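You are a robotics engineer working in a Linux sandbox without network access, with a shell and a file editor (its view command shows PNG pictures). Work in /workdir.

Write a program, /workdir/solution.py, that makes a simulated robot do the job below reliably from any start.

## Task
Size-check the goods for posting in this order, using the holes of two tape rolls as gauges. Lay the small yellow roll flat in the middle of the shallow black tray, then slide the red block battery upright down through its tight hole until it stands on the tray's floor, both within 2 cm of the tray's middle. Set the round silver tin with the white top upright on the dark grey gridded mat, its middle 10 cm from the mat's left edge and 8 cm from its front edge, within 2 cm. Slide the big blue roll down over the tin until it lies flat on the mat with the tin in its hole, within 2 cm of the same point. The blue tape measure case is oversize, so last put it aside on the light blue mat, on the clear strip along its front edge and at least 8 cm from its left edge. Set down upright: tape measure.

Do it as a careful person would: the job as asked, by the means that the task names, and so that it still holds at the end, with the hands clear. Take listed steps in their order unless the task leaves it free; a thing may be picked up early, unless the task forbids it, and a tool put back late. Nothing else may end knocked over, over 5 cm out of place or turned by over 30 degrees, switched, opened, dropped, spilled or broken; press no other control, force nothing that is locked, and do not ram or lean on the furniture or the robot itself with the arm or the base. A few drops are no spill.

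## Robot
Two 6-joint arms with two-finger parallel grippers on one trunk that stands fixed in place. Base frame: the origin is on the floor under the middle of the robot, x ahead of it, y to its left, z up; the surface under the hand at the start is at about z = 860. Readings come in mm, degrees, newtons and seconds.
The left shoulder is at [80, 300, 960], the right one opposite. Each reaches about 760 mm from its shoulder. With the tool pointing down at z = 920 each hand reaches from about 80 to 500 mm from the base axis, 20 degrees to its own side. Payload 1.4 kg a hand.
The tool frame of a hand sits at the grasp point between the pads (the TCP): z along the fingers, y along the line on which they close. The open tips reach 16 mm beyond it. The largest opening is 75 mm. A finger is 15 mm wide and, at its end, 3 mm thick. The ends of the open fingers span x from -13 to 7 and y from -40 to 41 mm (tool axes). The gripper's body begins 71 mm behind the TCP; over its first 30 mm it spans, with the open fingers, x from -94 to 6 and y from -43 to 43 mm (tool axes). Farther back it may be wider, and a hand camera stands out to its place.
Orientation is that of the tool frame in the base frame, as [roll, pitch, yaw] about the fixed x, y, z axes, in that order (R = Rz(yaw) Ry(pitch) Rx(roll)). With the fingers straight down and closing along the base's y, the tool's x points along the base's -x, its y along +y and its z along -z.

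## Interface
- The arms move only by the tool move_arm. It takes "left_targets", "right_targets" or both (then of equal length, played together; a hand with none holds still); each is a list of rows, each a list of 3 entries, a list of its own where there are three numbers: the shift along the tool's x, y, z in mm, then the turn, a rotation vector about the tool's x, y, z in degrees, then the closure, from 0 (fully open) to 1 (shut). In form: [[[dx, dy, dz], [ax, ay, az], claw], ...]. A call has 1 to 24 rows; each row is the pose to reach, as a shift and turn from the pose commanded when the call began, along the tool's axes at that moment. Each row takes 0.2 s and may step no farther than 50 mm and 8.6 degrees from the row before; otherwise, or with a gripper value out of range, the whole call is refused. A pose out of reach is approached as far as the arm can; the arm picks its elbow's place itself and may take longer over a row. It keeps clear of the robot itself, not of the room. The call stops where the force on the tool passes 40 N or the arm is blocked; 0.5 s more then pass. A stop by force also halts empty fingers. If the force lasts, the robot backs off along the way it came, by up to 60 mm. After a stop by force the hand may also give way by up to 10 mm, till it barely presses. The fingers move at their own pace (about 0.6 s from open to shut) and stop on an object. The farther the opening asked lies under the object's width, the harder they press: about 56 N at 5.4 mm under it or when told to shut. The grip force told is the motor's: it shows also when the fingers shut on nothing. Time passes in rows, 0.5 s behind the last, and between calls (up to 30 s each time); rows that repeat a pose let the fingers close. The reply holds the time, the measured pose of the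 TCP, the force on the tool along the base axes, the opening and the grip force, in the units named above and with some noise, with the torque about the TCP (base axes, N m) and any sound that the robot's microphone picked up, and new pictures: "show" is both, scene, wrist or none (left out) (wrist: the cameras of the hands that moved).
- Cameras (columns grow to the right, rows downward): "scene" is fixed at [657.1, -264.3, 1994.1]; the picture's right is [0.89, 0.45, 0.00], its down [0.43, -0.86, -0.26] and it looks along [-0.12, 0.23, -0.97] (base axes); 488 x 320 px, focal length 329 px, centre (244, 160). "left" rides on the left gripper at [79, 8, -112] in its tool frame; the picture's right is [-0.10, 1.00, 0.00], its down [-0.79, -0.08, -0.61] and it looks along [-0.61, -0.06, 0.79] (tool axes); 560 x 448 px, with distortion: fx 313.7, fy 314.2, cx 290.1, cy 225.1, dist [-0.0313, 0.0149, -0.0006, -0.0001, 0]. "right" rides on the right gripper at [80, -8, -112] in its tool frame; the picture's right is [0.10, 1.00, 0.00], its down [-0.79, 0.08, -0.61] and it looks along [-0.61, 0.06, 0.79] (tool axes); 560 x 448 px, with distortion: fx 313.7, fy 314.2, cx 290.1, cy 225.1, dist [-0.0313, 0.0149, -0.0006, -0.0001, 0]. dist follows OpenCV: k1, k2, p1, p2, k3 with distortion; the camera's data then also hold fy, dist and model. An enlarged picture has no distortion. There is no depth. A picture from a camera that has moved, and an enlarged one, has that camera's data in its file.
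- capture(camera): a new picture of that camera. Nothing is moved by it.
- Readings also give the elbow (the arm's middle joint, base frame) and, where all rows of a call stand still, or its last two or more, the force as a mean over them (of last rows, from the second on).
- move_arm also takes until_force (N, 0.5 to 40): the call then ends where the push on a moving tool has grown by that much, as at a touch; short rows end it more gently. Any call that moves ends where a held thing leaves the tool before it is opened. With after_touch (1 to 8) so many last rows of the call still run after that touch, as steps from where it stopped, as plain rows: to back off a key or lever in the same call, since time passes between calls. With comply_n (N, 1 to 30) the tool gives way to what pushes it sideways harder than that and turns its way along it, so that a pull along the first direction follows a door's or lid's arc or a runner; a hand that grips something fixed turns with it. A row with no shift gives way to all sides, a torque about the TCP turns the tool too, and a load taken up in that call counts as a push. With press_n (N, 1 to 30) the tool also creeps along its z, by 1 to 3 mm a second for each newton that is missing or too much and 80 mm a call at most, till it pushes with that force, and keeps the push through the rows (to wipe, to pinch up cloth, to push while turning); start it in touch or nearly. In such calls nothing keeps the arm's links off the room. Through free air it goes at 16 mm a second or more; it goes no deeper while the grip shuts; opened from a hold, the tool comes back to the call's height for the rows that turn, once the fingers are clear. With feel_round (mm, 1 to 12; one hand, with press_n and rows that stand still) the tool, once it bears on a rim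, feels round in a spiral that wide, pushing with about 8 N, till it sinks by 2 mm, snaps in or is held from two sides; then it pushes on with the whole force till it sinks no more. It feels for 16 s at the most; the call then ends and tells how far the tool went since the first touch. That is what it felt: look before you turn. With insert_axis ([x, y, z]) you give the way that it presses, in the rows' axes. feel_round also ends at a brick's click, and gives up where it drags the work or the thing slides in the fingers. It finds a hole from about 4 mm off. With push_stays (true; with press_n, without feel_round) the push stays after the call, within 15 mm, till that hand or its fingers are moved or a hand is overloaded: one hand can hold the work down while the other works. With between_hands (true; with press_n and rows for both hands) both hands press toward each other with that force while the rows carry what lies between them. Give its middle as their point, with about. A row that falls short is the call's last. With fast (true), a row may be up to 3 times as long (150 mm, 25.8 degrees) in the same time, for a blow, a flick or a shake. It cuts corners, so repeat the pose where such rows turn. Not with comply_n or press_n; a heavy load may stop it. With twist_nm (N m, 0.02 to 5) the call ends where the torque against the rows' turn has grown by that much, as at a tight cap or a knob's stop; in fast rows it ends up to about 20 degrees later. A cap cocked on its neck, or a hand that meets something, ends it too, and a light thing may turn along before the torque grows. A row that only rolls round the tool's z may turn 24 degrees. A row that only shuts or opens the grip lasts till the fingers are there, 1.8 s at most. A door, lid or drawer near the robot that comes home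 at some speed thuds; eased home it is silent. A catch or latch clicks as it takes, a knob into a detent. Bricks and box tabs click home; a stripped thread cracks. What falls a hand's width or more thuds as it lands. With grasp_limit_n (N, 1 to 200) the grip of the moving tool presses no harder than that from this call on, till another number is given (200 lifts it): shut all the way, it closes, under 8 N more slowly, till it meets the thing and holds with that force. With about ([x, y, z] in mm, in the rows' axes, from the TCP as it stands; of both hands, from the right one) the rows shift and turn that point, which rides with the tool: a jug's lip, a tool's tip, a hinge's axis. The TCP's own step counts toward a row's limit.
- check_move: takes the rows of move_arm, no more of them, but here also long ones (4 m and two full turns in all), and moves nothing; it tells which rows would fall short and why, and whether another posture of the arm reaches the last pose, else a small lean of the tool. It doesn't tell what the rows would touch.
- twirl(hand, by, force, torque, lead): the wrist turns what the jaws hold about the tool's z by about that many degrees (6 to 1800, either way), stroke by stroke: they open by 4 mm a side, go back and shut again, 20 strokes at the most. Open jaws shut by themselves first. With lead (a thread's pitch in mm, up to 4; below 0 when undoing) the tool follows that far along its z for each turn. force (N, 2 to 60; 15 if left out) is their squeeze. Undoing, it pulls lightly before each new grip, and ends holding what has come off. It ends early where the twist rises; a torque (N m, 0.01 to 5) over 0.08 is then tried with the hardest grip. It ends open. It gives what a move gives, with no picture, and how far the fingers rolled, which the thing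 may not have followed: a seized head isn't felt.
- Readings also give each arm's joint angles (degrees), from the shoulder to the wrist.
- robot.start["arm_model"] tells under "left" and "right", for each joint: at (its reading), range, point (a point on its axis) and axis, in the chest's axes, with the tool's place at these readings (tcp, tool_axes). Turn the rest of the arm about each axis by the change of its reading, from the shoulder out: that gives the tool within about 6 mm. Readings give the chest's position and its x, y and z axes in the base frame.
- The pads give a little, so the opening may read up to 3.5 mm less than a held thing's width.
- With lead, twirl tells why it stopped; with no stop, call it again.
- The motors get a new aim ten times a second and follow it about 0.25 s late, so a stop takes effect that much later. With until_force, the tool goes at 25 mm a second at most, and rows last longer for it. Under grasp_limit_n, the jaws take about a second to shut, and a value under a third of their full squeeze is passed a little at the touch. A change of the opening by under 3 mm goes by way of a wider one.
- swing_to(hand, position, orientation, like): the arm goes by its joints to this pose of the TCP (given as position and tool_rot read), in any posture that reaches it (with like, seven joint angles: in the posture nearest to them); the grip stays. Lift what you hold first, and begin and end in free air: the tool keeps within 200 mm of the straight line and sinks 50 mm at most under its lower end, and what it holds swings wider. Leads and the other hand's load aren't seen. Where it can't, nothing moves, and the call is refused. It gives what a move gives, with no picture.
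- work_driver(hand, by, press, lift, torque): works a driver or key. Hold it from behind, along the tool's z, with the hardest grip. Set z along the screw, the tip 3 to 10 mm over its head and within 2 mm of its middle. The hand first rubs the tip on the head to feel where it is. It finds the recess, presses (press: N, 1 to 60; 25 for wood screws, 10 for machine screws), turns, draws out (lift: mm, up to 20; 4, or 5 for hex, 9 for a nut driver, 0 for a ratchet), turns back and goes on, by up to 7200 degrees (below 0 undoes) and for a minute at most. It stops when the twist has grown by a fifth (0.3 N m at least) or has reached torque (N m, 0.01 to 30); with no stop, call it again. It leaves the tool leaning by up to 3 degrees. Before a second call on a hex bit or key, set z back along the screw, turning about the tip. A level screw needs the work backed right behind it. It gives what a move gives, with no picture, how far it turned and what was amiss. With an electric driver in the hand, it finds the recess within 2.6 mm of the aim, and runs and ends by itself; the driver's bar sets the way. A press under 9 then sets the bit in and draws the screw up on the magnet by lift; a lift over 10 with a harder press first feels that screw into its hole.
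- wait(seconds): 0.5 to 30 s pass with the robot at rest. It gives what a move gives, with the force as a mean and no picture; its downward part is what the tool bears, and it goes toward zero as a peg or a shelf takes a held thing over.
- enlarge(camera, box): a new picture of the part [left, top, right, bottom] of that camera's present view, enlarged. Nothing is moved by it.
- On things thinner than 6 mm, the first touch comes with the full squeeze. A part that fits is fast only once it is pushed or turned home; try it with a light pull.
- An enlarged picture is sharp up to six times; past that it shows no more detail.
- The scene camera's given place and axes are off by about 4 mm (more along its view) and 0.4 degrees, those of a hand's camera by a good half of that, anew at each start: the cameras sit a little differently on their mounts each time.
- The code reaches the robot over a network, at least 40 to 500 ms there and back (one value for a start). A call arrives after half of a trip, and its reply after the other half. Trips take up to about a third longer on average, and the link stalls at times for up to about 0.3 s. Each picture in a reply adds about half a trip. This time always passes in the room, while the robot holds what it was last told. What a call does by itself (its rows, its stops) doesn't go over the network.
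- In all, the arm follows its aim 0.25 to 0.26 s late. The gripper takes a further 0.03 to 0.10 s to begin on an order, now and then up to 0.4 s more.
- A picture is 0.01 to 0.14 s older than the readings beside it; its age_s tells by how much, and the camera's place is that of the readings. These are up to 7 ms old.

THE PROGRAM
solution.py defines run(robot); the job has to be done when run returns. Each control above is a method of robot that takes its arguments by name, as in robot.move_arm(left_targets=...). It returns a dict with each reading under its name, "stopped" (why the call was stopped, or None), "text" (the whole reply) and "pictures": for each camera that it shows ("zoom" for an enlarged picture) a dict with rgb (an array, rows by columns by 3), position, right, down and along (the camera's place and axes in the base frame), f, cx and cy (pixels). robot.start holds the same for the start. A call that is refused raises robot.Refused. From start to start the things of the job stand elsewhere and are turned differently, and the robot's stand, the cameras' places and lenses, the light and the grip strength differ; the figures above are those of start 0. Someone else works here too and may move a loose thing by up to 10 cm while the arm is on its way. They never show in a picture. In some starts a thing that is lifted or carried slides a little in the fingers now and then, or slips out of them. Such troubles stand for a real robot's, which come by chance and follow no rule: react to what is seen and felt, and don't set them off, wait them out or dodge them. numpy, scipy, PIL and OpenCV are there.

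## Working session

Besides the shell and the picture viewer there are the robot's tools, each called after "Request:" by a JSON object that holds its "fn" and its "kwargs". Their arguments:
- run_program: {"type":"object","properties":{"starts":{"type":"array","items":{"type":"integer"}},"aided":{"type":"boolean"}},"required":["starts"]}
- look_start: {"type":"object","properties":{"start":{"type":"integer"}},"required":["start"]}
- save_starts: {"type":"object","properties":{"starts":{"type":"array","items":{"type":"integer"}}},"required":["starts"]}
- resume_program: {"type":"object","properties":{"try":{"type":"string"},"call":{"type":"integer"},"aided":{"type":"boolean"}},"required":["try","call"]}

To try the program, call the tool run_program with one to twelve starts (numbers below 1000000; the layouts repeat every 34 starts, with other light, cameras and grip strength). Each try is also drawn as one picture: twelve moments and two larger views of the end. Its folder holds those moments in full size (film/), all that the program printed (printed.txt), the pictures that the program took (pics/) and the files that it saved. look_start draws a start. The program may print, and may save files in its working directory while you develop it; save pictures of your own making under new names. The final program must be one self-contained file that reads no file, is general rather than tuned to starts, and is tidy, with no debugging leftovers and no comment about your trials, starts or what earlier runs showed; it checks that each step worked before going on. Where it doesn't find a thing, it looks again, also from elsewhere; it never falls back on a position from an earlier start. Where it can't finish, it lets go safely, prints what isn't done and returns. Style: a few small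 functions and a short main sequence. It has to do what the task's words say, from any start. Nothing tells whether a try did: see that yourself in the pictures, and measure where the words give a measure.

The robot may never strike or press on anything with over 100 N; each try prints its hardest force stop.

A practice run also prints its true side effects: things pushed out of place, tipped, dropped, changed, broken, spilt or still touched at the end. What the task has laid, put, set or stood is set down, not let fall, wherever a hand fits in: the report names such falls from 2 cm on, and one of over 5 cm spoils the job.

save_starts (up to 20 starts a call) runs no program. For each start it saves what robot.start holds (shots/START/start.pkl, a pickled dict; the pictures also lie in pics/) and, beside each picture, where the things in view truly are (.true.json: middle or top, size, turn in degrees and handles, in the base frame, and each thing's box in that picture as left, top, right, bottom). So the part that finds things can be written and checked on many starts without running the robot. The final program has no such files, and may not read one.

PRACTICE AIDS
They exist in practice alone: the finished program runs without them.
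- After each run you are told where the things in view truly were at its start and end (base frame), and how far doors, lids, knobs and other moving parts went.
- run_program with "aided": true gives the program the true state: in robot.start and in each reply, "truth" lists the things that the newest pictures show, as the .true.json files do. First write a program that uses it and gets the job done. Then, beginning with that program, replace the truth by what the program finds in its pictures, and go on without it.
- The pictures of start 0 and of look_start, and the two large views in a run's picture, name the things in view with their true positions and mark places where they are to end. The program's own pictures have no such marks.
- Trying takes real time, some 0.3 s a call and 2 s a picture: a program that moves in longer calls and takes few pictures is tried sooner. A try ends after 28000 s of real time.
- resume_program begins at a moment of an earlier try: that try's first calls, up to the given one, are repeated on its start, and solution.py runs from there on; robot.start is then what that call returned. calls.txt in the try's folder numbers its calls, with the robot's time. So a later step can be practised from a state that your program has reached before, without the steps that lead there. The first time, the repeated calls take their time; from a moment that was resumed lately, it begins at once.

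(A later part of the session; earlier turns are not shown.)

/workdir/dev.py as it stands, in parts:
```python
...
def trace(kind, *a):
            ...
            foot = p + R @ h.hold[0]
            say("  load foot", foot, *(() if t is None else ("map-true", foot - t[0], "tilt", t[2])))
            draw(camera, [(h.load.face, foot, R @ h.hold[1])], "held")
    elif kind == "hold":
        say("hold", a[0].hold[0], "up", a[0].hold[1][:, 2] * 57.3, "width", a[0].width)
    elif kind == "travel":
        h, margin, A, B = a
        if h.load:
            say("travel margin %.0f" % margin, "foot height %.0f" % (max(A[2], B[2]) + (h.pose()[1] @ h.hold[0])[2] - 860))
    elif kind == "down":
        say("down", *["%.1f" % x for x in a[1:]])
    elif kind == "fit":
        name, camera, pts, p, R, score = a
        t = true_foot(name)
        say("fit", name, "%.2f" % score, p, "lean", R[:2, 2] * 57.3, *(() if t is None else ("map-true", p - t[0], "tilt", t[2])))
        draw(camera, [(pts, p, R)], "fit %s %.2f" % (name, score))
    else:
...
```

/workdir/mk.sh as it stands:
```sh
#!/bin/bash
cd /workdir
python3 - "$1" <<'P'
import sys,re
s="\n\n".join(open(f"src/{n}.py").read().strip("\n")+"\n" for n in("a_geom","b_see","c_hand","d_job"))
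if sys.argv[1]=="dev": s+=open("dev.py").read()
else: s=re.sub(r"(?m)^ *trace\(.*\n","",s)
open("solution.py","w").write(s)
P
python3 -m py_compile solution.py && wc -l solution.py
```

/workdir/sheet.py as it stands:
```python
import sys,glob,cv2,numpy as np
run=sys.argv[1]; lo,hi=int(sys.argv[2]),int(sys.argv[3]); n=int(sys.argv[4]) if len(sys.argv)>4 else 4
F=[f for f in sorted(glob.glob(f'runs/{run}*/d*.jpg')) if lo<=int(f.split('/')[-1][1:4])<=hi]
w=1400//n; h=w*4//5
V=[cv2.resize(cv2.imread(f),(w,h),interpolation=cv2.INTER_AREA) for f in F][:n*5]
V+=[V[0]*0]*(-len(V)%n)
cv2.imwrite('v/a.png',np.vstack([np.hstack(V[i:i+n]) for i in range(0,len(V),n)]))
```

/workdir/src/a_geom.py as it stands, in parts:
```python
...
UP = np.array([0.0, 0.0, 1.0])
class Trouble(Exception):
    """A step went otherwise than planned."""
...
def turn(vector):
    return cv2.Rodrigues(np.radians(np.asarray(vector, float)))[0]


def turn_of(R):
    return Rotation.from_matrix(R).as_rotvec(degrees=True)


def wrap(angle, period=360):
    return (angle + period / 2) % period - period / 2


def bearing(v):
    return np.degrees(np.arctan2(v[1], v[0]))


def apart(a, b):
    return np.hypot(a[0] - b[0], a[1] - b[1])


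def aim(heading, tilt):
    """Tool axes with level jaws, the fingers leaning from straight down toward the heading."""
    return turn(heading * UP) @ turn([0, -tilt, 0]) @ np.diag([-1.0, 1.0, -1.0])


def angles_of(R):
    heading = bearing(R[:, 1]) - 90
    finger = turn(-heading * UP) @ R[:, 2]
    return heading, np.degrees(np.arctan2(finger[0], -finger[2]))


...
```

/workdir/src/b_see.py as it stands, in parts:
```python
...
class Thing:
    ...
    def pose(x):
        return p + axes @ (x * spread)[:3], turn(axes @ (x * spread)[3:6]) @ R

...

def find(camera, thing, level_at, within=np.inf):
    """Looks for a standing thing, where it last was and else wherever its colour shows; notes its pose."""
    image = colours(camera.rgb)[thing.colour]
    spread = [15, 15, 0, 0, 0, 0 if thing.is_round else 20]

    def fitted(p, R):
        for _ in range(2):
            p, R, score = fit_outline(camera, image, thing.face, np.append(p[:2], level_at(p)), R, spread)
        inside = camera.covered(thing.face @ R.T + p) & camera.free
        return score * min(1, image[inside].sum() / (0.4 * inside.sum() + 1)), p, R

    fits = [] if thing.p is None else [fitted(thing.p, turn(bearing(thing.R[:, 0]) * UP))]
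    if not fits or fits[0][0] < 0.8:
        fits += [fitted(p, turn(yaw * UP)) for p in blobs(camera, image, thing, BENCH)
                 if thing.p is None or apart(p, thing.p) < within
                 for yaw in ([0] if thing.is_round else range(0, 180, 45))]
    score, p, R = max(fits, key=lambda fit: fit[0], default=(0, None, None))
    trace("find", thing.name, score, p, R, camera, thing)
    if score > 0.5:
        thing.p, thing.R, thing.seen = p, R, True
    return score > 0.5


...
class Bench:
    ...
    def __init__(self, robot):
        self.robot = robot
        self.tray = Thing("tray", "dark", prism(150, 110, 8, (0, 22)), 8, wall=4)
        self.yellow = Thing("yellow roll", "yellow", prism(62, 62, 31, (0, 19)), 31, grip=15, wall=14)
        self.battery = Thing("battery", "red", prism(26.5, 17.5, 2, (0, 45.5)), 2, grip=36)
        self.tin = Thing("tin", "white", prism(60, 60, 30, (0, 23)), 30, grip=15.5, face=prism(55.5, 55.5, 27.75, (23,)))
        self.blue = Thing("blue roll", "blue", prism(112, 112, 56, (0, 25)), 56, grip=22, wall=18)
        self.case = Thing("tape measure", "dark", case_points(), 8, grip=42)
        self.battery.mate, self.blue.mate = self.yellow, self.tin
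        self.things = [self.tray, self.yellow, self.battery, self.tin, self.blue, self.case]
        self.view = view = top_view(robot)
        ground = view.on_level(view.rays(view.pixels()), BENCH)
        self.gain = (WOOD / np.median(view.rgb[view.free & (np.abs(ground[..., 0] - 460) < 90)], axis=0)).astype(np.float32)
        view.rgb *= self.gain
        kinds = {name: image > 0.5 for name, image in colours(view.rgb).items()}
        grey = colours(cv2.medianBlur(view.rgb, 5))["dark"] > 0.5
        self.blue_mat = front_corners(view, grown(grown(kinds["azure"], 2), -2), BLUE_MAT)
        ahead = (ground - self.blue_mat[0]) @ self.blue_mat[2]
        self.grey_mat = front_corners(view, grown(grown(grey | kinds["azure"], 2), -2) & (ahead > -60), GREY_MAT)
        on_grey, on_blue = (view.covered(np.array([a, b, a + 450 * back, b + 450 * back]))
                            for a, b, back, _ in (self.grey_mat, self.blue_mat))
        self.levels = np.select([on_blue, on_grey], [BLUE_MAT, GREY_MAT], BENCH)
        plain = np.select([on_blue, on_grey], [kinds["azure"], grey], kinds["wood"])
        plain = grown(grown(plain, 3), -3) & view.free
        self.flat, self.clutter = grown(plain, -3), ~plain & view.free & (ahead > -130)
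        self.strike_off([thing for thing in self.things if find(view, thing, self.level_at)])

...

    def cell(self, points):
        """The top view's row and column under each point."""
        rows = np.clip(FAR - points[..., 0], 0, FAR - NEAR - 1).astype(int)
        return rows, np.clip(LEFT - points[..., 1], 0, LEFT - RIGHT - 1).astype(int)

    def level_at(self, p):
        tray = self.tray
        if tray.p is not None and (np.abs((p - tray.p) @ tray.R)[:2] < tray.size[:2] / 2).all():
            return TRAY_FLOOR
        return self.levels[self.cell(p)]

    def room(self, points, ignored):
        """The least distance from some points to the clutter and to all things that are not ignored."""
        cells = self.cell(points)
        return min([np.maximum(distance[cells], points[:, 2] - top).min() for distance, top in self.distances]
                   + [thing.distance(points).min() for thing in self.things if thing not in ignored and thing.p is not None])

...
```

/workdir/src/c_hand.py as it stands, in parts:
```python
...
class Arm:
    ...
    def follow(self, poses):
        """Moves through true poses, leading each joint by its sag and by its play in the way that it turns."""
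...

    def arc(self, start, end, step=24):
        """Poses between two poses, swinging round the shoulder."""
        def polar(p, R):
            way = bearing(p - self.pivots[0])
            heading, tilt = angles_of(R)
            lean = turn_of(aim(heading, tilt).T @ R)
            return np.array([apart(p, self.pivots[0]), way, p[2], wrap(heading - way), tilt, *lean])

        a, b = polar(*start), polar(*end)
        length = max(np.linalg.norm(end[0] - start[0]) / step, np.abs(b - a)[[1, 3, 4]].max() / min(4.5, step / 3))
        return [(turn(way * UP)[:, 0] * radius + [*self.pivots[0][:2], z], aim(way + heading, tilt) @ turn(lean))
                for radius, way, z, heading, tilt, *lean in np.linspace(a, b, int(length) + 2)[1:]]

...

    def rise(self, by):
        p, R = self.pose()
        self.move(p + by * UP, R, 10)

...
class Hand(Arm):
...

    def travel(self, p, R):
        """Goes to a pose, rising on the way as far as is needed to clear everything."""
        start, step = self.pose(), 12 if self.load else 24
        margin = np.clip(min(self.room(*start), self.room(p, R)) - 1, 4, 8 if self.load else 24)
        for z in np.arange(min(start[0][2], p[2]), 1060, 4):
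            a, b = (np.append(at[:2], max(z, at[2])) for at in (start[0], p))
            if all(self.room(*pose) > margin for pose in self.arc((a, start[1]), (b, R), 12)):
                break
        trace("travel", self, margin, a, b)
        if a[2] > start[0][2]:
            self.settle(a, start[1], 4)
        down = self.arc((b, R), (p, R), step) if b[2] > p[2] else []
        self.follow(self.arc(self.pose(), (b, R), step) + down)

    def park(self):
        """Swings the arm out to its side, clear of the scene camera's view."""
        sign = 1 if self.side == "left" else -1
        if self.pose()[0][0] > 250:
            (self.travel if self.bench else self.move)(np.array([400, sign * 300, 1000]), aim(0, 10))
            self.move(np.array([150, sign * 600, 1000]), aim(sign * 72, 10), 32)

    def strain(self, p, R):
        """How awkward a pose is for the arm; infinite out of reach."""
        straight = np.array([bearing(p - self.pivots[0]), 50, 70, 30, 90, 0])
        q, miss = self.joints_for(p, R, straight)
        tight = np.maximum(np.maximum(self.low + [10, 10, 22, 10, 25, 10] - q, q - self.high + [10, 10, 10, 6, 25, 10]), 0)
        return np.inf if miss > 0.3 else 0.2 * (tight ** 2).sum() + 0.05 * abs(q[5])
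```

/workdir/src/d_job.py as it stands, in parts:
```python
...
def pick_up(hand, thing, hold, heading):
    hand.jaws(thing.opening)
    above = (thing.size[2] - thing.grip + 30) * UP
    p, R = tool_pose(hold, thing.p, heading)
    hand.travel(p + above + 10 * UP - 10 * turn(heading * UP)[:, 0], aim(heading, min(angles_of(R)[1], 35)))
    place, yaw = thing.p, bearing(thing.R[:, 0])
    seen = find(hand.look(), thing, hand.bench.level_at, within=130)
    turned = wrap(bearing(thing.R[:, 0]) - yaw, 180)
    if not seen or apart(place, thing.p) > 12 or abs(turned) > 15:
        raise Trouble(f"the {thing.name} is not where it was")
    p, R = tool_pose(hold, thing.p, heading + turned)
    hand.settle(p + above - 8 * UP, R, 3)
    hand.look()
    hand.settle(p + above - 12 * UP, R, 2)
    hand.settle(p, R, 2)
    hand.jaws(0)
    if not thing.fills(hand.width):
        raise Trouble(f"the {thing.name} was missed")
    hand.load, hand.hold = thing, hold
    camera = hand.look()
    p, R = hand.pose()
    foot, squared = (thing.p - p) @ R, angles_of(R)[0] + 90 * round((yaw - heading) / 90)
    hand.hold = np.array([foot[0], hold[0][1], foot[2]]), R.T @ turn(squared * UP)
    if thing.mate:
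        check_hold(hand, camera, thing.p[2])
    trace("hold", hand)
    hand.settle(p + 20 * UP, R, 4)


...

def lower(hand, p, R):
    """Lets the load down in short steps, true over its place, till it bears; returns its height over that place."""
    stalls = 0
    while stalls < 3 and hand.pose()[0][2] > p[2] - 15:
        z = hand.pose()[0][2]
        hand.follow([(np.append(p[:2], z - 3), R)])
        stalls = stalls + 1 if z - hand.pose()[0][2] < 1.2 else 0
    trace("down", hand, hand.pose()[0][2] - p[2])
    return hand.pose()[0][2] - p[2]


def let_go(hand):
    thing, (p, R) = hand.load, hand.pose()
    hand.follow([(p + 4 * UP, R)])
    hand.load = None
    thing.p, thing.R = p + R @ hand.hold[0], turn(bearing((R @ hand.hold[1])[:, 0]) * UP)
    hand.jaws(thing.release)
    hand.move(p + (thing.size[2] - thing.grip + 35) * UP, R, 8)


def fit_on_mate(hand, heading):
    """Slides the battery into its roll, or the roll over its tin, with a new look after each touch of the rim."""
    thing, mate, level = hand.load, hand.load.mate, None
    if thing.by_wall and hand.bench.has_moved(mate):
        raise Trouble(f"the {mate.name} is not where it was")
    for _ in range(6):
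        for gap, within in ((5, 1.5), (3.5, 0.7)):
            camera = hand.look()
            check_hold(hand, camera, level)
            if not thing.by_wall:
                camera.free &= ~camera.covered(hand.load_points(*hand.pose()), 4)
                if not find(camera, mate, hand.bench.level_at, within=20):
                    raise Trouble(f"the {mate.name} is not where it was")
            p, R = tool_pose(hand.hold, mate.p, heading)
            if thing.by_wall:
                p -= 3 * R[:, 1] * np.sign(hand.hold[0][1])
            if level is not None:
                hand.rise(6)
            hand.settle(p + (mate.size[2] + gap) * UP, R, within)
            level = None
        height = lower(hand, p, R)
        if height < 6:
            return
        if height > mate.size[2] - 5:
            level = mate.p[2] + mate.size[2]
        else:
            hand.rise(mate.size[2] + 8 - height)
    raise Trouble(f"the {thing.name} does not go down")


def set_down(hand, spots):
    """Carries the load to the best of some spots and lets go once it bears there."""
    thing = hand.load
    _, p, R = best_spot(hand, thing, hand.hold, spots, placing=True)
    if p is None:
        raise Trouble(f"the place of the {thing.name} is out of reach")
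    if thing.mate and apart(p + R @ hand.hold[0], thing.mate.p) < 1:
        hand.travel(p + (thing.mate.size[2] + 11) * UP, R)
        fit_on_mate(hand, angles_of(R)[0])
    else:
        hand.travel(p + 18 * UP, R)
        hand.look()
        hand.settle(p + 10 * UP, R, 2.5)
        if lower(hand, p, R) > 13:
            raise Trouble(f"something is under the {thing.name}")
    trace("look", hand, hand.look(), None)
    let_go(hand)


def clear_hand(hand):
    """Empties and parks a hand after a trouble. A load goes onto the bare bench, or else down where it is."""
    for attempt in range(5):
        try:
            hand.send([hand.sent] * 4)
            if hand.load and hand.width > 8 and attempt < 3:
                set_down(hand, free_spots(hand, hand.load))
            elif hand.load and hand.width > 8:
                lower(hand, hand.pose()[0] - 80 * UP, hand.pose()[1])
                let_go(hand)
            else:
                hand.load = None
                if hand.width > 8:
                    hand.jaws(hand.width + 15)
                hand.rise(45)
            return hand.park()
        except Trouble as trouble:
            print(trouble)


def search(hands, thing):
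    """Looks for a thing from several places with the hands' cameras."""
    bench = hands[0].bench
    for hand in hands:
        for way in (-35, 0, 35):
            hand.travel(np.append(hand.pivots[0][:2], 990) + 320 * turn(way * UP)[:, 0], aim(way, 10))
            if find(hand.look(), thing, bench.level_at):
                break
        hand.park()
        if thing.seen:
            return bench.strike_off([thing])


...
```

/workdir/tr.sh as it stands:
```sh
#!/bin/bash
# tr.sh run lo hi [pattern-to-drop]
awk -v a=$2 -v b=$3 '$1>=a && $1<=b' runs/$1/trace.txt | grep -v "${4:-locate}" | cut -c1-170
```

```bash
cd /workdir; cat > ed.py <<'E'
def sub(f,a,b):
    f='src/'+f+'.py' if '.' not in f else f
    s=open(f).read(); assert s.count(a)>=1,(f,a); open(f,'w').write(s.replace(a,b))
def between(f,a,b,new):
    f='src/'+f+'.py' if '.' not in f else f
    s=open(f).read(); i=s.index(a); j=s.index(b,i) if b else len(s); open(f,'w').write(s[:i]+new+s[j:])
E
python3 - <<'E'
from ed import *
sub('b_see','def find(camera, thing, level_at, within=np.inf):','def find(camera, thing, bench, within=np.inf):')
sub('b_see','np.append(p[:2], level_at(p)), R, spread)','np.append(p[:2], bench.level_at(p)), R, spread)')
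sub('b_see','if thing.p is None or apart(p, thing.p) < within\n','if bench.depth(p) < 100 and (thing.p is None or apart(p, thing.p) < within)\n')
sub('b_see','find(view, thing, self.level_at','find(view, thing, self')
sub('b_see','        ahead = (ground - self.blue_mat[0]) @ self.blue_mat[2]\n','        ahead = self.depth(ground)\n')
sub('b_see','    def cell(self, points):','''    def depth(self, points):
        """How far behind the blue mat's front edge each point lies."""
        return (points - self.blue_mat[0]) @ self.blue_mat[2]

    def cell(self, points):''')
sub('d_job','hand.bench.level_at, within','hand.bench, within')
sub('d_job','thing, bench.level_at)','thing, bench)')
between('c_hand','    def arc(','    def rise(','''    def arc(self, start, end, step=24, bulge=0):
        """Poses between two poses, swinging round the shoulder and bulging away from it on the way."""
        def polar(p, R):
            way = bearing(p - self.pivots[0])
            heading, tilt = angles_of(R)
            lean = turn_of(aim(heading, tilt).T @ R)
            return np.array([apart(p, self.pivots[0]), way, p[2], wrap(heading - way), tilt, *lean])

        a, b = polar(*start), polar(*end)
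        length = np.linalg.norm(end[0] - start[0]) + 2 * abs(bulge)
        path = np.linspace(a, b, int(max(length / step, np.abs(b - a)[[1, 3, 4]].max() / min(4.5, step / 3))) + 2)
        path[:, 0] += bulge * np.sin(np.linspace(0, np.pi, len(path)))
        return [(turn(way * UP)[:, 0] * radius + [*self.pivots[0][:2], z], aim(way + heading, tilt) @ turn(lean))
                for radius, way, z, heading, tilt, *lean in path[1:]]

    def move(self, p, R, step=24):
        self.follow(self.arc(self.pose(), (p, R), step))

    def is_over(self, p, R, within):
        at, axes = self.pose()
        return apart(at, p) < within and np.linalg.norm(turn_of(axes.T @ R)) < max(1.2, within / 2)

    def settle(self, p, R, within):
        miss = np.inf
        for moves in range(6):
            last, miss = miss, np.linalg.norm(self.pose()[0] - p)
            if self.is_over(p, R, within) and abs(self.pose()[0][2] - p[2]) < within + 1:
                return
            if moves > 1 and miss > max(11, 0.75 * last):
                raise Trouble(f"the {self.side} hand is held up")
            self.move(p, R, 10)

''')
between('c_hand','    def travel(','    def park(','''    def travel(self, p, R):
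        """Goes to a pose by the lowest and straightest way that clears everything."""
        start, step, wide = self.pose(), *((12, 8) if self.load else (24, 24))
        ends = [(start[0], max(self.room(*start) - 1, 4)), (p, self.room(p, R) - 2)]

        def is_clear(at, axes):
            return self.room(at, axes) > min([wide] + [margin for end, margin in ends if apart(at, end) < 45])

        bulges = (0, -40, 40, -80, 80, -120) if self.load else (0,)
        ways = [(z, bulge) for z in np.arange(min(start[0][2], p[2]), 1060, 4) for bulge in bulges]
        for z, bulge in sorted(ways, key=lambda way: way[0] + abs(way[1]) / 5):
            a, b = (np.append(at[:2], max(z, at[2])) for at in (start[0], p))
            path = self.arc((a, start[1]), (b, R), 12, bulge)
            if all(is_clear(*pose) for pose in path):
                if not bulge or all(at[0] > 370 and self.strain(at, axes) < 30 for at, axes in path[1:-4:3]):
                    break
        trace("travel", self, bulge, a, b)
        if a[2] > start[0][2]:
            self.settle(a, start[1], 4)
        down = self.arc((b, R), (p, R), step) if b[2] > p[2] else []
        self.follow(self.arc(self.pose(), (b, R), step, bulge) + down)

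''')
sub('dev.py','travel margin','travel bulge')
between('d_job','def lower(','def let_go(','''def lower(hand, p, R, within):
    """Lets the load down in short steps, so near over its place, till it bears; returns its height over that place."""
    heights = [np.inf] * 5 + [hand.pose()[0][2] - p[2]]
    while heights[-1] > -15 and max(heights[-4 if heights[-1] < 3 else -6:]) - heights[-1] > 2.5:
        at, axes = hand.pose() if hand.is_over(p, R, within) else (p, R)
        hand.follow([(np.append(at[:2], p[2] + heights[-1] - 3), axes)])
        heights.append(hand.pose()[0][2] - p[2])
    trace("down", hand, heights[-1], len(heights) - 6)
    return heights[-1]


''')
sub('d_job','heights = [np.inf] * 5 + [hand','heights = [np.inf] * 5 + [hand')
sub('d_job','''        for gap, within in ((5, 1.5), (3.5, 0.7)):''','''        for gap, within in ((8, 2.5), (8, 2.5)) if thing.by_wall else ((5, 1.5), (3.5, 0.7)):''')
sub('d_job','height = lower(hand, p, R)','height = lower(hand, p, R, within)')
sub('d_job','''        hand.settle(p + 10 * UP, R, 2.5)
        if lower(hand, p, R) > 13:''','''        hand.settle(p + 12 * UP, R, 3.5)
        if lower(hand, p, R, 6) > 13:''')
sub('d_job','hand.pose()[0] - 80 * UP, hand.pose()[1])','hand.pose()[0] - 80 * UP, hand.pose()[1], 6)')
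E
./mk.sh dev; python3 sheet.py 010_start4 106 106 3; cp v/a.png v/b.png; grep -h "find tin" runs/010*/trace.txt | cut -c1-100
```

```text
1099 solution.py
  13 find tin 0.99 [547.1 361.7 860. ] 0 map-true [-0.9  8.7  0. ] yaw 97.0 tilt 0
  92 find tin 0.90 [544.  360.9 860. ] 0 map-true [-4.   7.9  0. ] yaw 97.0 tilt 0
 129 find tin 0.98 [702.6 268.  862. ] -3 map-true [-1.4  8.   0. ] yaw 86.0 tilt 0
 144 find tin 0.12 [763.3  -0.8 864. ] 0 map-true [  59.3 -260.8    2. ] yaw 86.0 tilt 0
  13 find tin 1.00 [529.1 303.3 860. ] 0 map-true [ 3.1 -8.7  0. ] yaw -110.0 tilt 0
  94 find tin 0.99 [526.4 303.7 860. ] 0 map-true [ 0.4 -8.3  0. ] yaw -110.0 tilt 0
 130 find tin 0.99 [666.7 250.1 862. ] -4 map-true [ 1.7 -7.9  0. ] yaw -115.0 tilt 0
 146 find tin 0.19 [818.1   6.5 864. ] 0 map-true [ 153.1 -251.5    2. ] yaw -115.0 tilt 0
  13 find tin 1.00 [566.1 326.7 860. ] 0 map-true [-1.9  2.7  0. ] yaw -25.0 tilt 0
 100 find tin 0.90 [563.9 326.6 860. ] 0 map-true [-4.1  2.6  0. ] yaw -25.0 tilt 0
 132 find tin 0.99 [700.1 262.1 862. ] -18 map-true [-1.9  2.1  0. ] yaw -46.0 tilt 0
 149 find tin 0.13 [774.4  -5.4 864. ] 0 map-true [  72.4 -265.4    2. ] yaw -46.0 tilt 0
  13 find tin 0.99 [487.4 286.4 860. ] 0 map-true [ 7.4 -0.6  0. ] yaw -70.0 tilt 0
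  60 find tin 0.95 [484. 287. 860.] 0 map-true [4. 0. 0.] yaw -70.0 tilt 0
  91 find tin 0.97 [658.6 209.6 862. ] -8 map-true [ 5.6 -1.4  0. ] yaw -77.0 tilt 0
 106 find tin 0.12 [714.6 -61.6 864. ] 0 map-true [  61.6 -272.6    2. ] yaw -77.0 tilt 0
 151 find tin 0.97 [658.9 211.  862. ] -8 map-true [ 5.9 -1.   0. ] yaw -76.0 tilt 0
```

Request:
{"fn": "run_program", "kwargs": {"starts": [4,8,14,22,5,9], "aided": true}}

```text
start 4: the program ran to its end; ended at 364 s after 216 calls; force stops 0; side effects: none; picture: runs/011_start4/film.png
truly, at the start (base frame, mm): insulating tape middle [485.0, -222.0, 869.0], turned -106.0 degrees; antistatic tray top [480.0, -60.0, 863.0], turned -90.0 degrees; block battery middle [551.0, -206.0, 884.0], turned 16.0 degrees; alcohol pad tin middle [480.0, 287.0, 871.0], turned -70.0 degrees; gridded bench mat middle [794.0, 13.0, 861.0], turned -90.0 degrees; masking tape middle [478.0, 139.0, 872.0], turned 97.0 degrees; tape measure middle [455.0, -442.0, 893.0], turned -70.0 degrees; blue mat front top [627.0, -75.0, 864.0], turned -90.0 degrees; fine screwdriver middle [571.0, -426.0, 865.0], turned 92.0 degrees; fine screwdriver middle [588.0, -430.0, 865.0], turned 90.0 degrees; antistatic tray middle [480.0, -60.0, 871.0], turned -90.0 degrees; fine screwdriver middle [605.0, -434.0, 865.0], turned 88.0 degrees; solder reel middle [642.0, -455.0, 873.0], turned -90.0 degrees; green test board middle [685.0, -385.0, 865.0], turned -86.0 degrees; antistatic brush middle [590.0, 570.0, 868.0], turned 0.0 degrees; card loader board middle [690.0, -113.0, 882.0], turned -88.0 degrees
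truly, at the end (base frame, mm): insulating tape middle [481.0, -58.0, 873.0], turned -102.0 degrees; antistatic tray top [480.0, -60.0, 863.0], turned -90.0 degrees; block battery middle [481.0, -58.0, 888.0], turned 29.0 degrees; alcohol pad tin middle [654.0, 211.0, 873.0], turned -77.0 degrees; gridded bench mat middle [794.0, 13.0, 861.0], turned -90.0 degrees; masking tape middle [653.0, 204.0, 874.0], turned 109.0 degrees; tape measure middle [631.0, -171.0, 897.0], turned 76.0 degrees; blue mat front top [627.0, -75.0, 864.0], turned -90.0 degrees; cleaning cloth middle [418.0, 718.0, 861.0], its own corners [[332.0, 793.0, 861.0], [343.0, 636.0, 861.0], [500.0, 645.0, 861.0], [489.0, 802.0, 861.0]], 100% lying open
truly, parts that move: disc hub turns from 0 (shut) to 360 (open) degrees: -0 at the start, -0 to -0 on the way, -0 at the end; reset lever turns from 0 (shut) to 22 (open) degrees: -0 at the start, -0 to -0 on the way, -0 at the end; fan push switch slides from 0 (shut) to 3 (open) mm: -0 at the start, -0 to -0 on the way, -0 at the end; fan rotor turns from 0 (shut) to 360 (open) degrees: 0 at the start, 0 to 0 on the way, 0 at the end
216 all things are in place
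calls 216 clock 358.4 cpu 35

start 8: the program ran to its end; ended at 465 s after 278 calls; force stops 1, the hardest at 40 N; side effects: none; picture: runs/011_start8/film.png
truly, at the start (base frame, mm): insulating tape middle [527.0, -187.0, 869.0], turned -104.0 degrees; antistatic tray top [480.0, -60.0, 863.0], turned -90.0 degrees; block battery middle [415.0, -301.0, 884.0], turned -134.0 degrees; alcohol pad tin middle [506.0, 282.0, 871.0], turned 5.0 degrees; gridded bench mat middle [794.0, 13.0, 861.0], turned -90.0 degrees; masking tape middle [496.0, 109.0, 872.0], turned 171.0 degrees; tape measure middle [505.0, -298.0, 893.0], turned 45.0 degrees; blue mat front top [627.0, -75.0, 864.0], turned -90.0 degrees; fine screwdriver middle [571.0, -426.0, 865.0], turned 92.0 degrees; fine screwdriver middle [588.0, -430.0, 865.0], turned 90.0 degrees; supply lead plug middle [638.0, 350.0, 863.0], turned -90.0 degrees; antistatic tray middle [480.0, -60.0, 871.0], turned -90.0 degrees; fine screwdriver middle [605.0, -434.0, 865.0], turned 88.0 degrees; solder reel middle [642.0, -455.0, 873.0], turned -90.0 degrees; green test board middle [685.0, -385.0, 865.0], turned -86.0 degrees; antistatic brush middle [590.0, 570.0, 868.0], turned 0.0 degrees
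truly, at the end (base frame, mm): insulating tape middle [482.0, -59.0, 873.0], turned -28.0 degrees; antistatic tray top [480.0, -60.0, 863.0], turned -90.0 degrees; block battery middle [481.0, -58.0, 888.0], turned -60.0 degrees; alcohol pad tin middle [652.0, 211.0, 873.0], turned -1.0 degrees; gridded bench mat middle [794.0, 13.0, 861.0], turned -90.0 degrees; masking tape middle [651.0, 216.0, 874.0], turned -158.0 degrees; tape measure middle [634.0, -171.0, 898.0], turned 71.0 degrees; blue mat front top [627.0, -75.0, 864.0], turned -90.0 degrees; cleaning cloth middle [418.0, 718.0, 861.0], its own corners [[332.0, 793.0, 861.0], [343.0, 636.0, 861.0], [500.0, 645.0, 861.0], [489.0, 802.0, 861.0]], 100% lying open
truly, parts that move: disc hub turns from 0 (shut) to 360 (open) degrees: -0 at the start, -0 to -0 on the way, -0 at the end; fan push switch slides from 0 (shut) to 3 (open) mm: -0 at the start, -0 to -0 on the way, -0 at the end; fan rotor turns from 0 (shut) to 360 (open) degrees: 0 at the start, 0 to 0 on the way, 0 at the end; reset lever turns from 0 (shut) to 22 (open) degrees: -0 at the start, -0 to -0 on the way, -0 at the end
164 the left arm was stopped: stopped in row 1 (left hand): the force on the tool passed its limit at 40 N (the readings are from after the stop); the commanded pose is now the measured one
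167 the left hand is held up
170 the left hand is held up
173 the left hand is held up
278 all things are in place
calls 278 clock 457.9 cpu 46

start 14: the program ran to its end; ended at 958 s after 684 calls; force stops 1, the hardest at 40 N; side effects: parts tray was pushed out of place; picture: runs/011_start14/film.png
truly, at the start (base frame, mm): insulating tape middle [479.0, -197.0, 869.0], turned -76.0 degrees; antistatic tray top [480.0, -60.0, 863.0], turned -90.0 degrees; block battery middle [550.0, -339.0, 884.0], turned 10.0 degrees; alcohol pad tin middle [481.0, 246.0, 871.0], turned 32.0 degrees; gridded bench mat middle [794.0, 13.0, 861.0], turned -90.0 degrees; masking tape middle [491.0, 104.0, 872.0], turned 172.0 degrees; tape measure middle [474.0, -339.0, 893.0], turned -179.0 degrees; blue mat front top [627.0, -75.0, 864.0], turned -90.0 degrees; supply lead plug middle [638.0, 350.0, 863.0], turned -90.0 degrees; antistatic tray middle [480.0, -60.0, 871.0], turned -90.0 degrees; fine screwdriver middle [571.0, -426.0, 865.0], turned 92.0 degrees; fine screwdriver middle [588.0, -430.0, 865.0], turned 90.0 degrees; antistatic brush middle [590.0, 570.0, 868.0], turned 0.0 degrees; fine screwdriver middle [605.0, -434.0, 865.0], turned 88.0 degrees; reset lever middle [670.0, 79.0, 894.0], turned to -0.0 degrees (shut 0.0, open 22.0); supply lead middle [716.0, 449.0, 863.0]
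truly, at the end (base frame, mm): insulating tape middle [536.0, -242.0, 873.0], turned -42.0 degrees; antistatic tray top [515.0, -200.0, 863.0], turned -90.0 degrees; block battery middle [537.0, -242.0, 888.0], turned -81.0 degrees; alcohol pad tin middle [655.0, 211.0, 873.0], turned 31.0 degrees; gridded bench mat middle [795.0, 13.0, 861.0], turned -90.0 degrees; masking tape middle [659.0, 215.0, 874.0], turned -171.0 degrees; tape measure middle [474.0, -339.0, 893.0], turned -179.0 degrees; blue mat front top [627.0, -75.0, 864.0], turned -90.0 degrees; cleaning cloth middle [418.0, 718.0, 861.0], its own corners [[332.0, 793.0, 861.0], [343.0, 636.0, 861.0], [500.0, 645.0, 861.0], [489.0, 802.0, 861.0]], 100% lying open; fine screwdriver middle [571.0, -426.0, 865.0], turned 92.0 degrees
truly, parts that move: reset lever turns from 0 (shut) to 22 (open) degrees: -0 at the start, -0 to -0 on the way, -0 at the end; disc hub turns from 0 (shut) to 360 (open) degrees: -0 at the start, -0 to -0 on the way, -0 at the end; fan push switch slides from 0 (shut) to 3 (open) mm: -0 at the start, -0 to -0 on the way, -0 at the end; fan rotor turns from 0 (shut) to 360 (open) degrees: 0 at the start, 0 to 0 on the way, 0 at the end
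18 the yellow roll is not where it was
37 the yellow roll is not where it was
209 the battery does not go down
294 the right hand is held up
305 the right hand is held up
309 the right arm was stopped: stopped in row 4 (right hand): the arm was blocked; the commanded pose is now the measured one
314 the right hand is held up
325 the right arm was stopped: stopped in row 1 (right hand): the force on the tool passed its limit at 40 N (the readings are from after the stop); the commanded pose is now the measured one
351 the yellow roll is not where it was
382 the right arm was stopped: stopped in row 2 (right hand): the arm was blocked (hand on something outside); the commanded pose is now the measured one
402 the yellow roll is not where it was
421 the yellow roll is not where it was
440 the yellow roll is not where it was
543 the tape measure is not where it was
561 the tape measure is not where it was
579 the tape measure is not where it was
597 the tape measure is not where it was
615 the tape measure is not where it was
633 the tape measure is not where it was
651 the tape measure is not where it was
669 the tape measure is not where it was
684 not in place: yellow roll, tape measure
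calls 684 clock 954.2 cpu 122

start 22: the program ran to its end; ended at 461 s after 307 calls; force stops 0; side effects: none; picture: runs/011_start22/film.png
truly, at the start (base frame, mm): insulating tape middle [479.0, -190.0, 869.0], turned -105.0 degrees; antistatic tray top [480.0, -60.0, 863.0], turned -90.0 degrees; block battery middle [500.0, -355.0, 884.0], turned 113.0 degrees; alcohol pad tin middle [506.0, 283.0, 871.0], turned -90.0 degrees; gridded bench mat middle [794.0, 13.0, 861.0], turned -90.0 degrees; masking tape middle [463.0, 133.0, 872.0], turned 122.0 degrees; tape measure middle [448.0, -288.0, 893.0], turned 146.0 degrees; blue mat front top [627.0, -75.0, 864.0], turned -90.0 degrees; supply lead plug middle [638.0, 350.0, 863.0], turned -90.0 degrees; antistatic tray middle [480.0, -60.0, 871.0], turned -90.0 degrees; fine screwdriver middle [571.0, -426.0, 865.0], turned 92.0 degrees; fine screwdriver middle [588.0, -430.0, 865.0], turned 90.0 degrees; antistatic brush middle [590.0, 570.0, 868.0], turned 0.0 degrees; fine screwdriver middle [605.0, -434.0, 865.0], turned 88.0 degrees; supply lead middle [716.0, 449.0, 863.0]; four-port controller board middle [676.0, 26.0, 882.0], turned -90.0 degrees
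truly, at the end (base frame, mm): insulating tape middle [481.0, -59.0, 873.0], turned -150.0 degrees; antistatic tray top [480.0, -60.0, 863.0], turned -90.0 degrees; block battery middle [481.0, -58.0, 888.0], turned -151.0 degrees; alcohol pad tin middle [649.0, 213.0, 873.0], turned -96.0 degrees; gridded bench mat middle [794.0, 13.0, 861.0], turned -90.0 degrees; masking tape middle [648.0, 219.0, 874.0], turned 138.0 degrees; tape measure middle [637.0, -173.0, 898.0], turned -121.0 degrees; blue mat front top [627.0, -75.0, 864.0], turned -90.0 degrees; cleaning cloth middle [418.0, 718.0, 861.0], its own corners [[332.0, 793.0, 861.0], [343.0, 636.0, 861.0], [500.0, 645.0, 861.0], [489.0, 802.0, 861.0]], 100% lying open
truly, parts that move: disc hub turns from 0 (shut) to 360 (open) degrees: -0 at the start, -0 to -0 on the way, -0 at the end; fan push switch slides from 0 (shut) to 3 (open) mm: -0 at the start, -0 to -0 on the way, -0 at the end; fan rotor turns from 0 (shut) to 360 (open) degrees: 0 at the start, 0 to 0 on the way, 0 at the end; reset lever turns from 0 (shut) to 22 (open) degrees: -0 at the start, -0 to -0 on the way, -0 at the end
153 the left hand is held up
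197 the left hand is held up
200 the left hand is held up
307 all things are in place
calls 307 clock 457.2 cpu 54

start 5: the program ran to its end; ended at 511 s after 365 calls; force stops 0; side effects: none; picture: runs/011_start5/film.png
truly, at the start (base frame, mm): insulating tape middle [532.0, -158.0, 869.0], turned -97.0 degrees; antistatic tray top [480.0, -10.0, 863.0], turned -90.0 degrees; block battery middle [442.0, -141.0, 884.0], turned -67.0 degrees; alcohol pad tin middle [483.0, 346.0, 871.0], turned -163.0 degrees; gridded bench mat middle [794.0, 63.0, 861.0], turned -90.0 degrees; masking tape middle [505.0, 195.0, 872.0], turned -6.0 degrees; tape measure middle [494.0, -372.0, 893.0], turned 113.0 degrees; blue mat front top [627.0, -25.0, 864.0], turned -90.0 degrees; fine screwdriver middle [571.0, -376.0, 865.0], turned 92.0 degrees; fine screwdriver middle [588.0, -380.0, 865.0], turned 90.0 degrees; fine screwdriver middle [605.0, -384.0, 865.0], turned 88.0 degrees; solder reel middle [642.0, -405.0, 873.0], turned -90.0 degrees; green test board middle [685.0, -335.0, 865.0], turned -86.0 degrees; antistatic tray middle [480.0, -10.0, 871.0], turned -90.0 degrees; four-port controller board middle [676.0, 76.0, 882.0], turned -90.0 degrees; iron cord middle [697.0, -524.0, 867.0]
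truly, at the end (base frame, mm): insulating tape middle [481.0, -8.0, 873.0], turned -93.0 degrees; antistatic tray top [480.0, -10.0, 863.0], turned -90.0 degrees; block battery middle [483.0, -8.0, 888.0], turned 35.0 degrees; alcohol pad tin middle [650.0, 261.0, 873.0], turned -166.0 degrees; gridded bench mat middle [794.0, 63.0, 861.0], turned -90.0 degrees; masking tape middle [650.0, 256.0, 874.0], turned -7.0 degrees; tape measure middle [633.0, -123.0, 898.0], turned -110.0 degrees; blue mat front top [627.0, -25.0, 864.0], turned -90.0 degrees; cleaning cloth middle [418.0, 768.0, 861.0], its own corners [[332.0, 843.0, 861.0], [343.0, 686.0, 861.0], [500.0, 695.0, 861.0], [489.0, 852.0, 861.0]], 100% lying open
truly, parts that move: disc hub turns from 0 (shut) to 360 (open) degrees: -0 at the start, -0 to -0 on the way, -0 at the end; fan rotor turns from 0 (shut) to 360 (open) degrees: 0 at the start, 0 to 0 on the way, 0 at the end; reset lever turns from 0 (shut) to 22 (open) degrees: -0 at the start, -0 to -0 on the way, -0 at the end; fan push switch slides from 0 (shut) to 3 (open) mm: -0 at the start, -0 to -0 on the way, -0 at the end; voltage dial turns from 0 (shut) to 240 (open) degrees: 0 at the start, 0 to 0 on the way, 0 at the end
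103 the tin is not where it was
128 the left arm was stopped: stopped in row 12 (left hand): the held thing left the tool; the commanded pose is now the measured one
144 the tin is not where it was
161 the tin is not where it was
281 something is under the tape measure
291 something is under the tape measure
299 something is under the tape measure
307 something is under the tape measure
365 all things are in place
calls 365 clock 508.8 cpu 60

start 9: the program ran to its end; ended at 304 s after 171 calls; force stops 0; side effects: none; picture: runs/011_start9/film.png
truly, at the start (base frame, mm): insulating tape middle [523.0, -102.0, 869.0], turned -26.0 degrees; antistatic tray top [530.0, 40.0, 863.0], turned -90.0 degrees; block battery middle [439.0, -185.0, 884.0], turned -133.0 degrees; alcohol pad tin middle [570.0, 316.0, 871.0], turned 143.0 degrees; gridded bench mat middle [844.0, 113.0, 861.0], turned -90.0 degrees; masking tape middle [514.0, 193.0, 872.0], turned -92.0 degrees; tape measure middle [536.0, -327.0, 893.0], turned -93.0 degrees; blue mat front top [677.0, 25.0, 864.0], turned -90.0 degrees; fine screwdriver middle [621.0, -326.0, 865.0], turned 92.0 degrees; fine screwdriver middle [638.0, -330.0, 865.0], turned 90.0 degrees; fine screwdriver middle [655.0, -334.0, 865.0], turned 88.0 degrees; antistatic tray middle [530.0, 40.0, 871.0], turned -90.0 degrees; solder reel middle [692.0, -355.0, 873.0], turned -90.0 degrees; green test board middle [735.0, -285.0, 865.0], turned -86.0 degrees; four-port controller board middle [726.0, 126.0, 882.0], turned -90.0 degrees; iron cord middle [747.0, -474.0, 867.0]
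truly, at the end (base frame, mm): insulating tape middle [529.0, 41.0, 873.0], turned -28.0 degrees; antistatic tray top [530.0, 40.0, 863.0], turned -90.0 degrees; alcohol pad tin middle [708.0, 311.0, 873.0], turned 157.0 degrees; gridded bench mat middle [844.0, 113.0, 861.0], turned -90.0 degrees; masking tape middle [707.0, 317.0, 874.0], turned -62.0 degrees; tape measure middle [536.0, -327.0, 893.0], turned -93.0 degrees; blue mat front top [677.0, 25.0, 864.0], turned -90.0 degrees; cleaning cloth middle [468.0, 818.0, 861.0], its own corners [[382.0, 893.0, 861.0], [393.0, 736.0, 861.0], [550.0, 745.0, 861.0], [539.0, 902.0, 861.0]], 100% lying open
truly, parts that move: disc hub turns from 0 (shut) to 360 (open) degrees: -0 at the start, -0 to -0 on the way, -0 at the end; fan push switch slides from 0 (shut) to 3 (open) mm: -0 at the start, -0 to -0 on the way, -0 at the end; fan rotor turns from 0 (shut) to 360 (open) degrees: 0 at the start, 0 to 0 on the way, 0 at the end; reset lever turns from 0 (shut) to 22 (open) degrees: -0 at the start, -0 to -0 on the way, -0 at the end
171 not in place: tape measure
calls 171 clock 292.2 cpu 31
```

```bash
cd /workdir; ./tr.sh 011_start8 144 177; echo; ./tr.sh 011_start22 140 156; ./tr.sh 011_start22 188 202
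```

```text
 144     at [504.4 148.  911.6] [-24.5  30.2] err [2.1 0.8 2.9] [ 0.1 -0.2  0.1] F [5.2, -0.8, -1.2] w 15.2 J3 90
 144 travel bulge 0 foot height 36
 145     at [505.8 147.3 922.9] [-24.5  30.4] err [ 1.4 -0.7  3.3] [-0.1 -0.2 -0. ] F [-3.1, 0.3, -5.2] w 15.2 J3 88
 146     at [631.2 249.2 928.9] [ 5.2 29.7] err [1.1 0.1 4.1] [ 0.1 -0.3 -0.4] F [-13.9, 1.0, -4.0] w 15.2 J3 33
 148 find tin 0.00 [639. 204. 862.] -9 map-true [-13.  -7.   0.] yaw -1.0 tilt 0
 149 look left fix shift [-16.2  -8.1 -12.6] twist [-1.6  3.8  2.4]
 149   load foot [631.9 199.4 895.6] map-true [-11.1  -6.6   0.6] tilt 1
 149 fit blue roll 1.00 [631.7 199.  894.7] lean [ 0.4 -0.3] map-true [-11.3  -7.   -0.3] tilt 1
 150     at [628.8 251.5 926.6] [ 5.7 30. ] err [-1.  -0.6  3.3] [-0.1 -0.   0.1] F [-12.0, 0.8, -4.0] w 15.2 J3 29
 151 look left fix shift [-18.3  -8.3 -13.9] twist [-1.7  3.8  2.4]
 151   load foot [635.8 206.1 895.3] map-true [-10.2  -6.9  -1.7] tilt 1
 151 fit blue roll 0.99 [635.5 205.8 895.4] lean [0.2 0.5] map-true [-10.5  -7.2  -1.6] tilt 1
 152     at [627.7 252.9 923.2] [ 5.6 29.9] err [-2.2  0.7 -0.3] [-0.2  0.4  0.1] F [-12.0, 0.7, -4.3] w 15.2 J3 28
 153     at [629.1 254.4 917.2] [ 5.8 29.7] err [ 1.4  1.5 -3. ] [0.4 0.3 0.2] F [-0.6, -0.3, -1.6] w 15.2 J3 28
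 154     at [628.3 254.4 911.5] [ 5.8 29.2] err [-0.8  0.  -2.7] [0.1 0.5 0. ] F [14.2, -2.1, 0.9] w 15.2 J3 29
 155     at [630.2 251.9 913. ] [ 5.5 30.8] err [ 0.3 -0.3  4.5] [-0.1 -0.5 -0.1] F [14.6, -1.2, 2.1] w 15.2 J3 36
 156     at [629.9 253.  909.9] [ 5.6 31. ] err [-0.3  1.1 -0.1] [ 0.  -0.2  0.1] F [-1.0, -0.2, -2.5] w 15.2 J3 38
 157     at [630.5 251.8 909.8] [ 5.5 31.4] err [ 0.6 -1.2  2.9] [-0.  -0.4 -0.1] F [11.2, -0.8, -0.2] w 15.2 J3 39
 158     at [630.9 251.6 910.1] [ 5.4 32. ] err [ 0.4 -0.2  3.3] [-0.1 -0.6 -0.1] F [11.3, -0.1, 0.7] w 15.2 J3 41
 159     at [631.8 251.7 918.7] [ 5.6 32. ] err [ 1.9 -0.5 11.6] [-0.3 -1.7  0. ] F [-13.6, 0.6, -4.0] w 15.2 J3 37
 159 down 26.2 7.0
 160 look left fix shift [-14.4  -7.1 -12.4] twist [-1.7  3.8  2.2]
 160   load foot [645.7 207.5 890.4] map-true [-10.3  -7.5   0.4] tilt 2
 160 fit blue roll 0.83 [651.8 203.4 885. ] lean [-3.4  1.8] map-true [ -4.2 -11.6  -5. ] tilt 2
 161     at [634.9 252.3 923.9] [ 5.8 31.9] err [-0.9 -0.6 -2.4] [ 0.   0.3 -0. ] F [-7.6, 0.7, -3.4] w 15.2 J3 35
 162     at [629.8 255.6 939.4] [ 5.7 30.9] err [4.8 0.2 8.5] [-0.1 -2.  -0. ] F [-0.9, 0.7, -0.8] w 15.2 J3 26
 163     at [622.9 256.2 928.2] [ 5.7 28.2] err [-2.1  0.8 -2.7] [0.1 0.8 0.1] F [-18.6, 2.2, -4.0] w 15.2 J3 24
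 164 STOP stopped in row 1 (left hand): the force on the tool passed its limit at 40 N (the readings are from after the stop); the commanded pose is now the measured one 
 164 PRINT the left arm was stopped: stopped in row 1 (left hand): the force on the tool passed its limit at 40 N (the readings are from after the stop); the commanded po
 165 travel bulge 0 foot height 37
 166     at [614.3 257.9 938. ] [ 5.9 27.4] err [-6.9  1.   2.3] [ 0.1 -0.3  0.2] F [-34.4, 2.6, -11.9] w 15.2 J3 24
 167     at [612.2 257.4 921.1] [ 5.8 25.5] err [ -9.    0.5 -14.6] [0.1 1.6 0.2] F [5.7, -0.5, 1.3] w 15.2 J3 26
 167 PRINT the left hand is held up
 168 travel bulge 0 foot height 37
 169     at [598.2 258.3 921.3] [ 5.5 24.6] err [-14.    0.9 -14.4] [ 0.1  0.9 -0.2] F [13.7, -1.1, 2.2] w 15.2 J3 38
 170     at [576.  260.6 922.1] [ 5.8 27.2] err [-36.2   3.2 -13.6] [-0.1 -1.7 -0.1] F [12.7, -2.2, 2.2] w 15.2 J3 61
 170 PRINT the left hand is held up
 171 travel bulge 0 foot height 37
 172     at [559.8 262.8 928.3] [ 5.9 26.7] err [-13.5   1.2  -7.4] [-0.1 -0.2 -0.1] F [7.9, -0.7, -0.1] w 15.2 J3 66
 173     at [541.6 264.1 919.9] [ 5.8 26.6] err [-31.7   2.5 -15.8] [-0.1 -0.1 -0.1] F [6.1, -0.1, 1.5] w 15.2 J3 75
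 173 PRINT the left hand is held up
 175     at [546.  263.4 925.4] [ 5.9 27.5] err [ 4.5 -0.8  8.7] [-0.1 -0.9 -0. ] F [-6.6, 0.8, -4.0] w 15.2 J3 74
 176     at [547.3 263.6 922.7] [ 5.9 27.3] err [1.3 0.2 0.3] [-0.   0.2  0. ] F [-5.4, 0.3, -2.1] w 15.2 J3 74
 177     at [548.2 263.5 918.5] [ 5.9 27. ] err [ 0.9 -0.1 -1.2] [ 0.   0.3 -0. ] F [-4.9, 1.1, -1.5] w 15.2 J3 74

 140 look left fix shift [ 5.7 -0.4 -9.4] twist [-2.5  2.8  2.1]
 141     at [477.4 176.8 885.5] [-22.6  34.4] err [-0.8  1.4 -3. ] [0.3 0.6 0.2] F [0.6, 0.5, 0.7] w 45.7 J3 112
 142     at [477.9 175.4 885.3] [-22.8  34.9] err [-0.3 -0.  -3.2] [ 0.   0.1 -0.1] F [2.3, -0.1, -1.6] w 45.7 J3 112
 143     at [477.5 175.1 886.9] [-22.8  34.9] err [-0.7 -0.3 -1.6] [-0.1  0.2 -0.1] F [0.3, 0.9, -2.2] w 45.7 J3 112
 145 look left fix shift [  5.8  -0.7 -10.2] twist [-2.6  2.7  2.2]
 145   load foot [463.8 129.5 857.7] map-true [ 4.8 -5.5 -2.3] tilt 0
 145 fit blue roll 0.96 [460.7 131.5 860. ] lean [-0.5  0.6] map-true [ 1.7 -3.5  0. ] tilt 0
 145 hold [ 14.3 -46.4  22.1] up [-32.3   0.4 -47.3] width 16.1
 146     at [474.5 175.4 901.4] [-22.7  34.1] err [-3.2  0.7 -4.9] [ 0.3  1.  -0.1] F [-0.1, 0.3, -3.2] w 16.1 J3 110
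 146 travel bulge 0 foot height 36
 147     at [472.5 176.5 917.2] [-22.6  33.7] err [-2.   1.1 -0.2] [0.1 0.4 0.1] F [-0.1, 0.7, -3.7] w 16.1 J3 107
 148     at [658.5 258.7 922.7] [-8.6 34.2] err [-1.9  3.1  0.1] [0.1 0.1 0. ] F [-9.7, 0.1, -2.8] w 16.1 J3 39
 150 find tin 0.11 [651.8 211.5 862. ] -9 map-true [-1.2  0.5  0. ] yaw -96.0 tilt 0
 151 look left fix shift [  2.7  -5.3 -10. ] twist [-2.2  2.8  2.3]
 151   load foot [648.9 208.4 896.3] map-true [ 1.9 -1.6  1.3] tilt 1
 151 fit blue roll 0.91 [648.8 208.5 895.1] lean [ 0.6 -0. ] map-true [ 1.8 -1.5  0.1] tilt 1
 152     at [664.5 261.1 923.9] [-8.2 35.3] err [3.9 2.6 3.1] [ 0.1 -0.6  0.4] F [2.2, 0.1, -0.3] w 16.1 J3 35
 153     at [657.8 259.4 903. ] [-8.5 32.9] err [ -2.8   0.9 -17.8] [0.1 1.8 0.1] F [11.1, -0.5, 0.7] w 16.1 J3 39
 153 PRINT the left hand is held up
 154 travel bulge 0 foot height 35
 155     at [657.7 258.8 927.1] [-8.7 33.4] err [ 0.  -0.5  4.2] [-0.  -0.4 -0.1] F [-12.2, 0.9, -4.3] w 16.1 J3 31
 156     at [483.9 172.4 908.1] [-22.8  35.3] err [ 2.5 -0.7  2.4] [-0.  -0.6 -0.1] F [-0.4, 0.7, 1.6] w 16.1 J3 108
 188 look left fix shift [ 5.5 -0.4 -8.3] twist [-2.6  2.7  2.1]
 188   load foot [468.  128.3 860.6] map-true [ 4.  -4.7  0.6] tilt 0
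 188 fit blue roll 0.97 [465.3 130.4 860. ] lean [-0.3 -0. ] map-true [ 1.3 -2.6  0. ] tilt 0
 188 hold [ 14.2 -46.1  25.9] up [-29.1  -0.4 -49.4] width 14.7
 189     at [480.2 173.6 905.3] [-22.9  29.9] err [-2.2  0.2 -4. ] [0.2 0.8 0. ] F [0.0, 0.6, -3.2] w 14.7 J3 102
 189 travel bulge 0 foot height 36
 190     at [479.2 174.8 919.9] [-22.8  29.6] err [-1.   1.2 -1.4] [0.3 0.2 0.1] F [0.2, -0.1, -4.0] w 14.7 J3 100
 191     at [645.8 256.7 920. ] [ 6.5 29.9] err [-1.8  0.6 -5.2] [0.3 0.6 0.1] F [-0.2, -0.2, -1.1] w 14.7 J3 35
 193 find tin 0.24 [658.8 207.  862. ] -9 map-true [ 5.8 -5.   0. ] yaw -97.0 tilt 0
 194 look left fix shift [ 1.2 -3.6 -9.7] twist [-2.7  2.1  2.8]
 194   load foot [647.2 208.  888.7] map-true [ 1.2 -1.   0.7] tilt 1
 194 fit blue roll 0.99 [646.7 207.8 889. ] lean [0.2 0.1] map-true [ 0.7 -1.2  1. ] tilt 1
 195     at [651.4 259.5 937.5] [ 6.4 33. ] err [ 3.6  0.7 15. ] [-0.1 -2.4  0. ] F [-6.1, 0.7, -1.4] w 14.7 J3 27
 196     at [648.1 259.1 917.6] [ 6.4 29.9] err [ 0.3  0.3 -4.9] [-0.   0.7  0. ] F [-9.4, 1.0, -2.4] w 14.7 J3 22
 197     at [644.5 259.4 906.6] [ 6.4 28.5] err [ -3.3   0.6 -15.9] [0.1 2.1 0. ] F [-1.3, 0.1, -2.7] w 14.7 J3 25
 197 PRINT the left hand is held up
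 198 travel bulge 0 foot height 37
 199     at [635.1 259.1 912.1] [ 6.3 26.4] err [ -9.4   0.1 -14.8] [0.3 2.2 0. ] F [-0.4, 0.2, -3.0] w 14.7 J3 15
 200     at [647.4 259.3 939.8] [ 6.3 31.6] err [ 2.9  0.3 12.9] [-0.1 -3.1 -0.1] F [-0.9, 1.2, -1.6] w 14.7 J3 16
 200 PRINT the left hand is held up
 201 travel bulge 0 foot height 51
 202     at [497.9 168.6 922.4] [-22.5  32. ] err [14.5 -3.4 14.9] [-0.2 -1.4  0.3] F [5.5, -1.1, -0.3] w 14.7 J3 95
```

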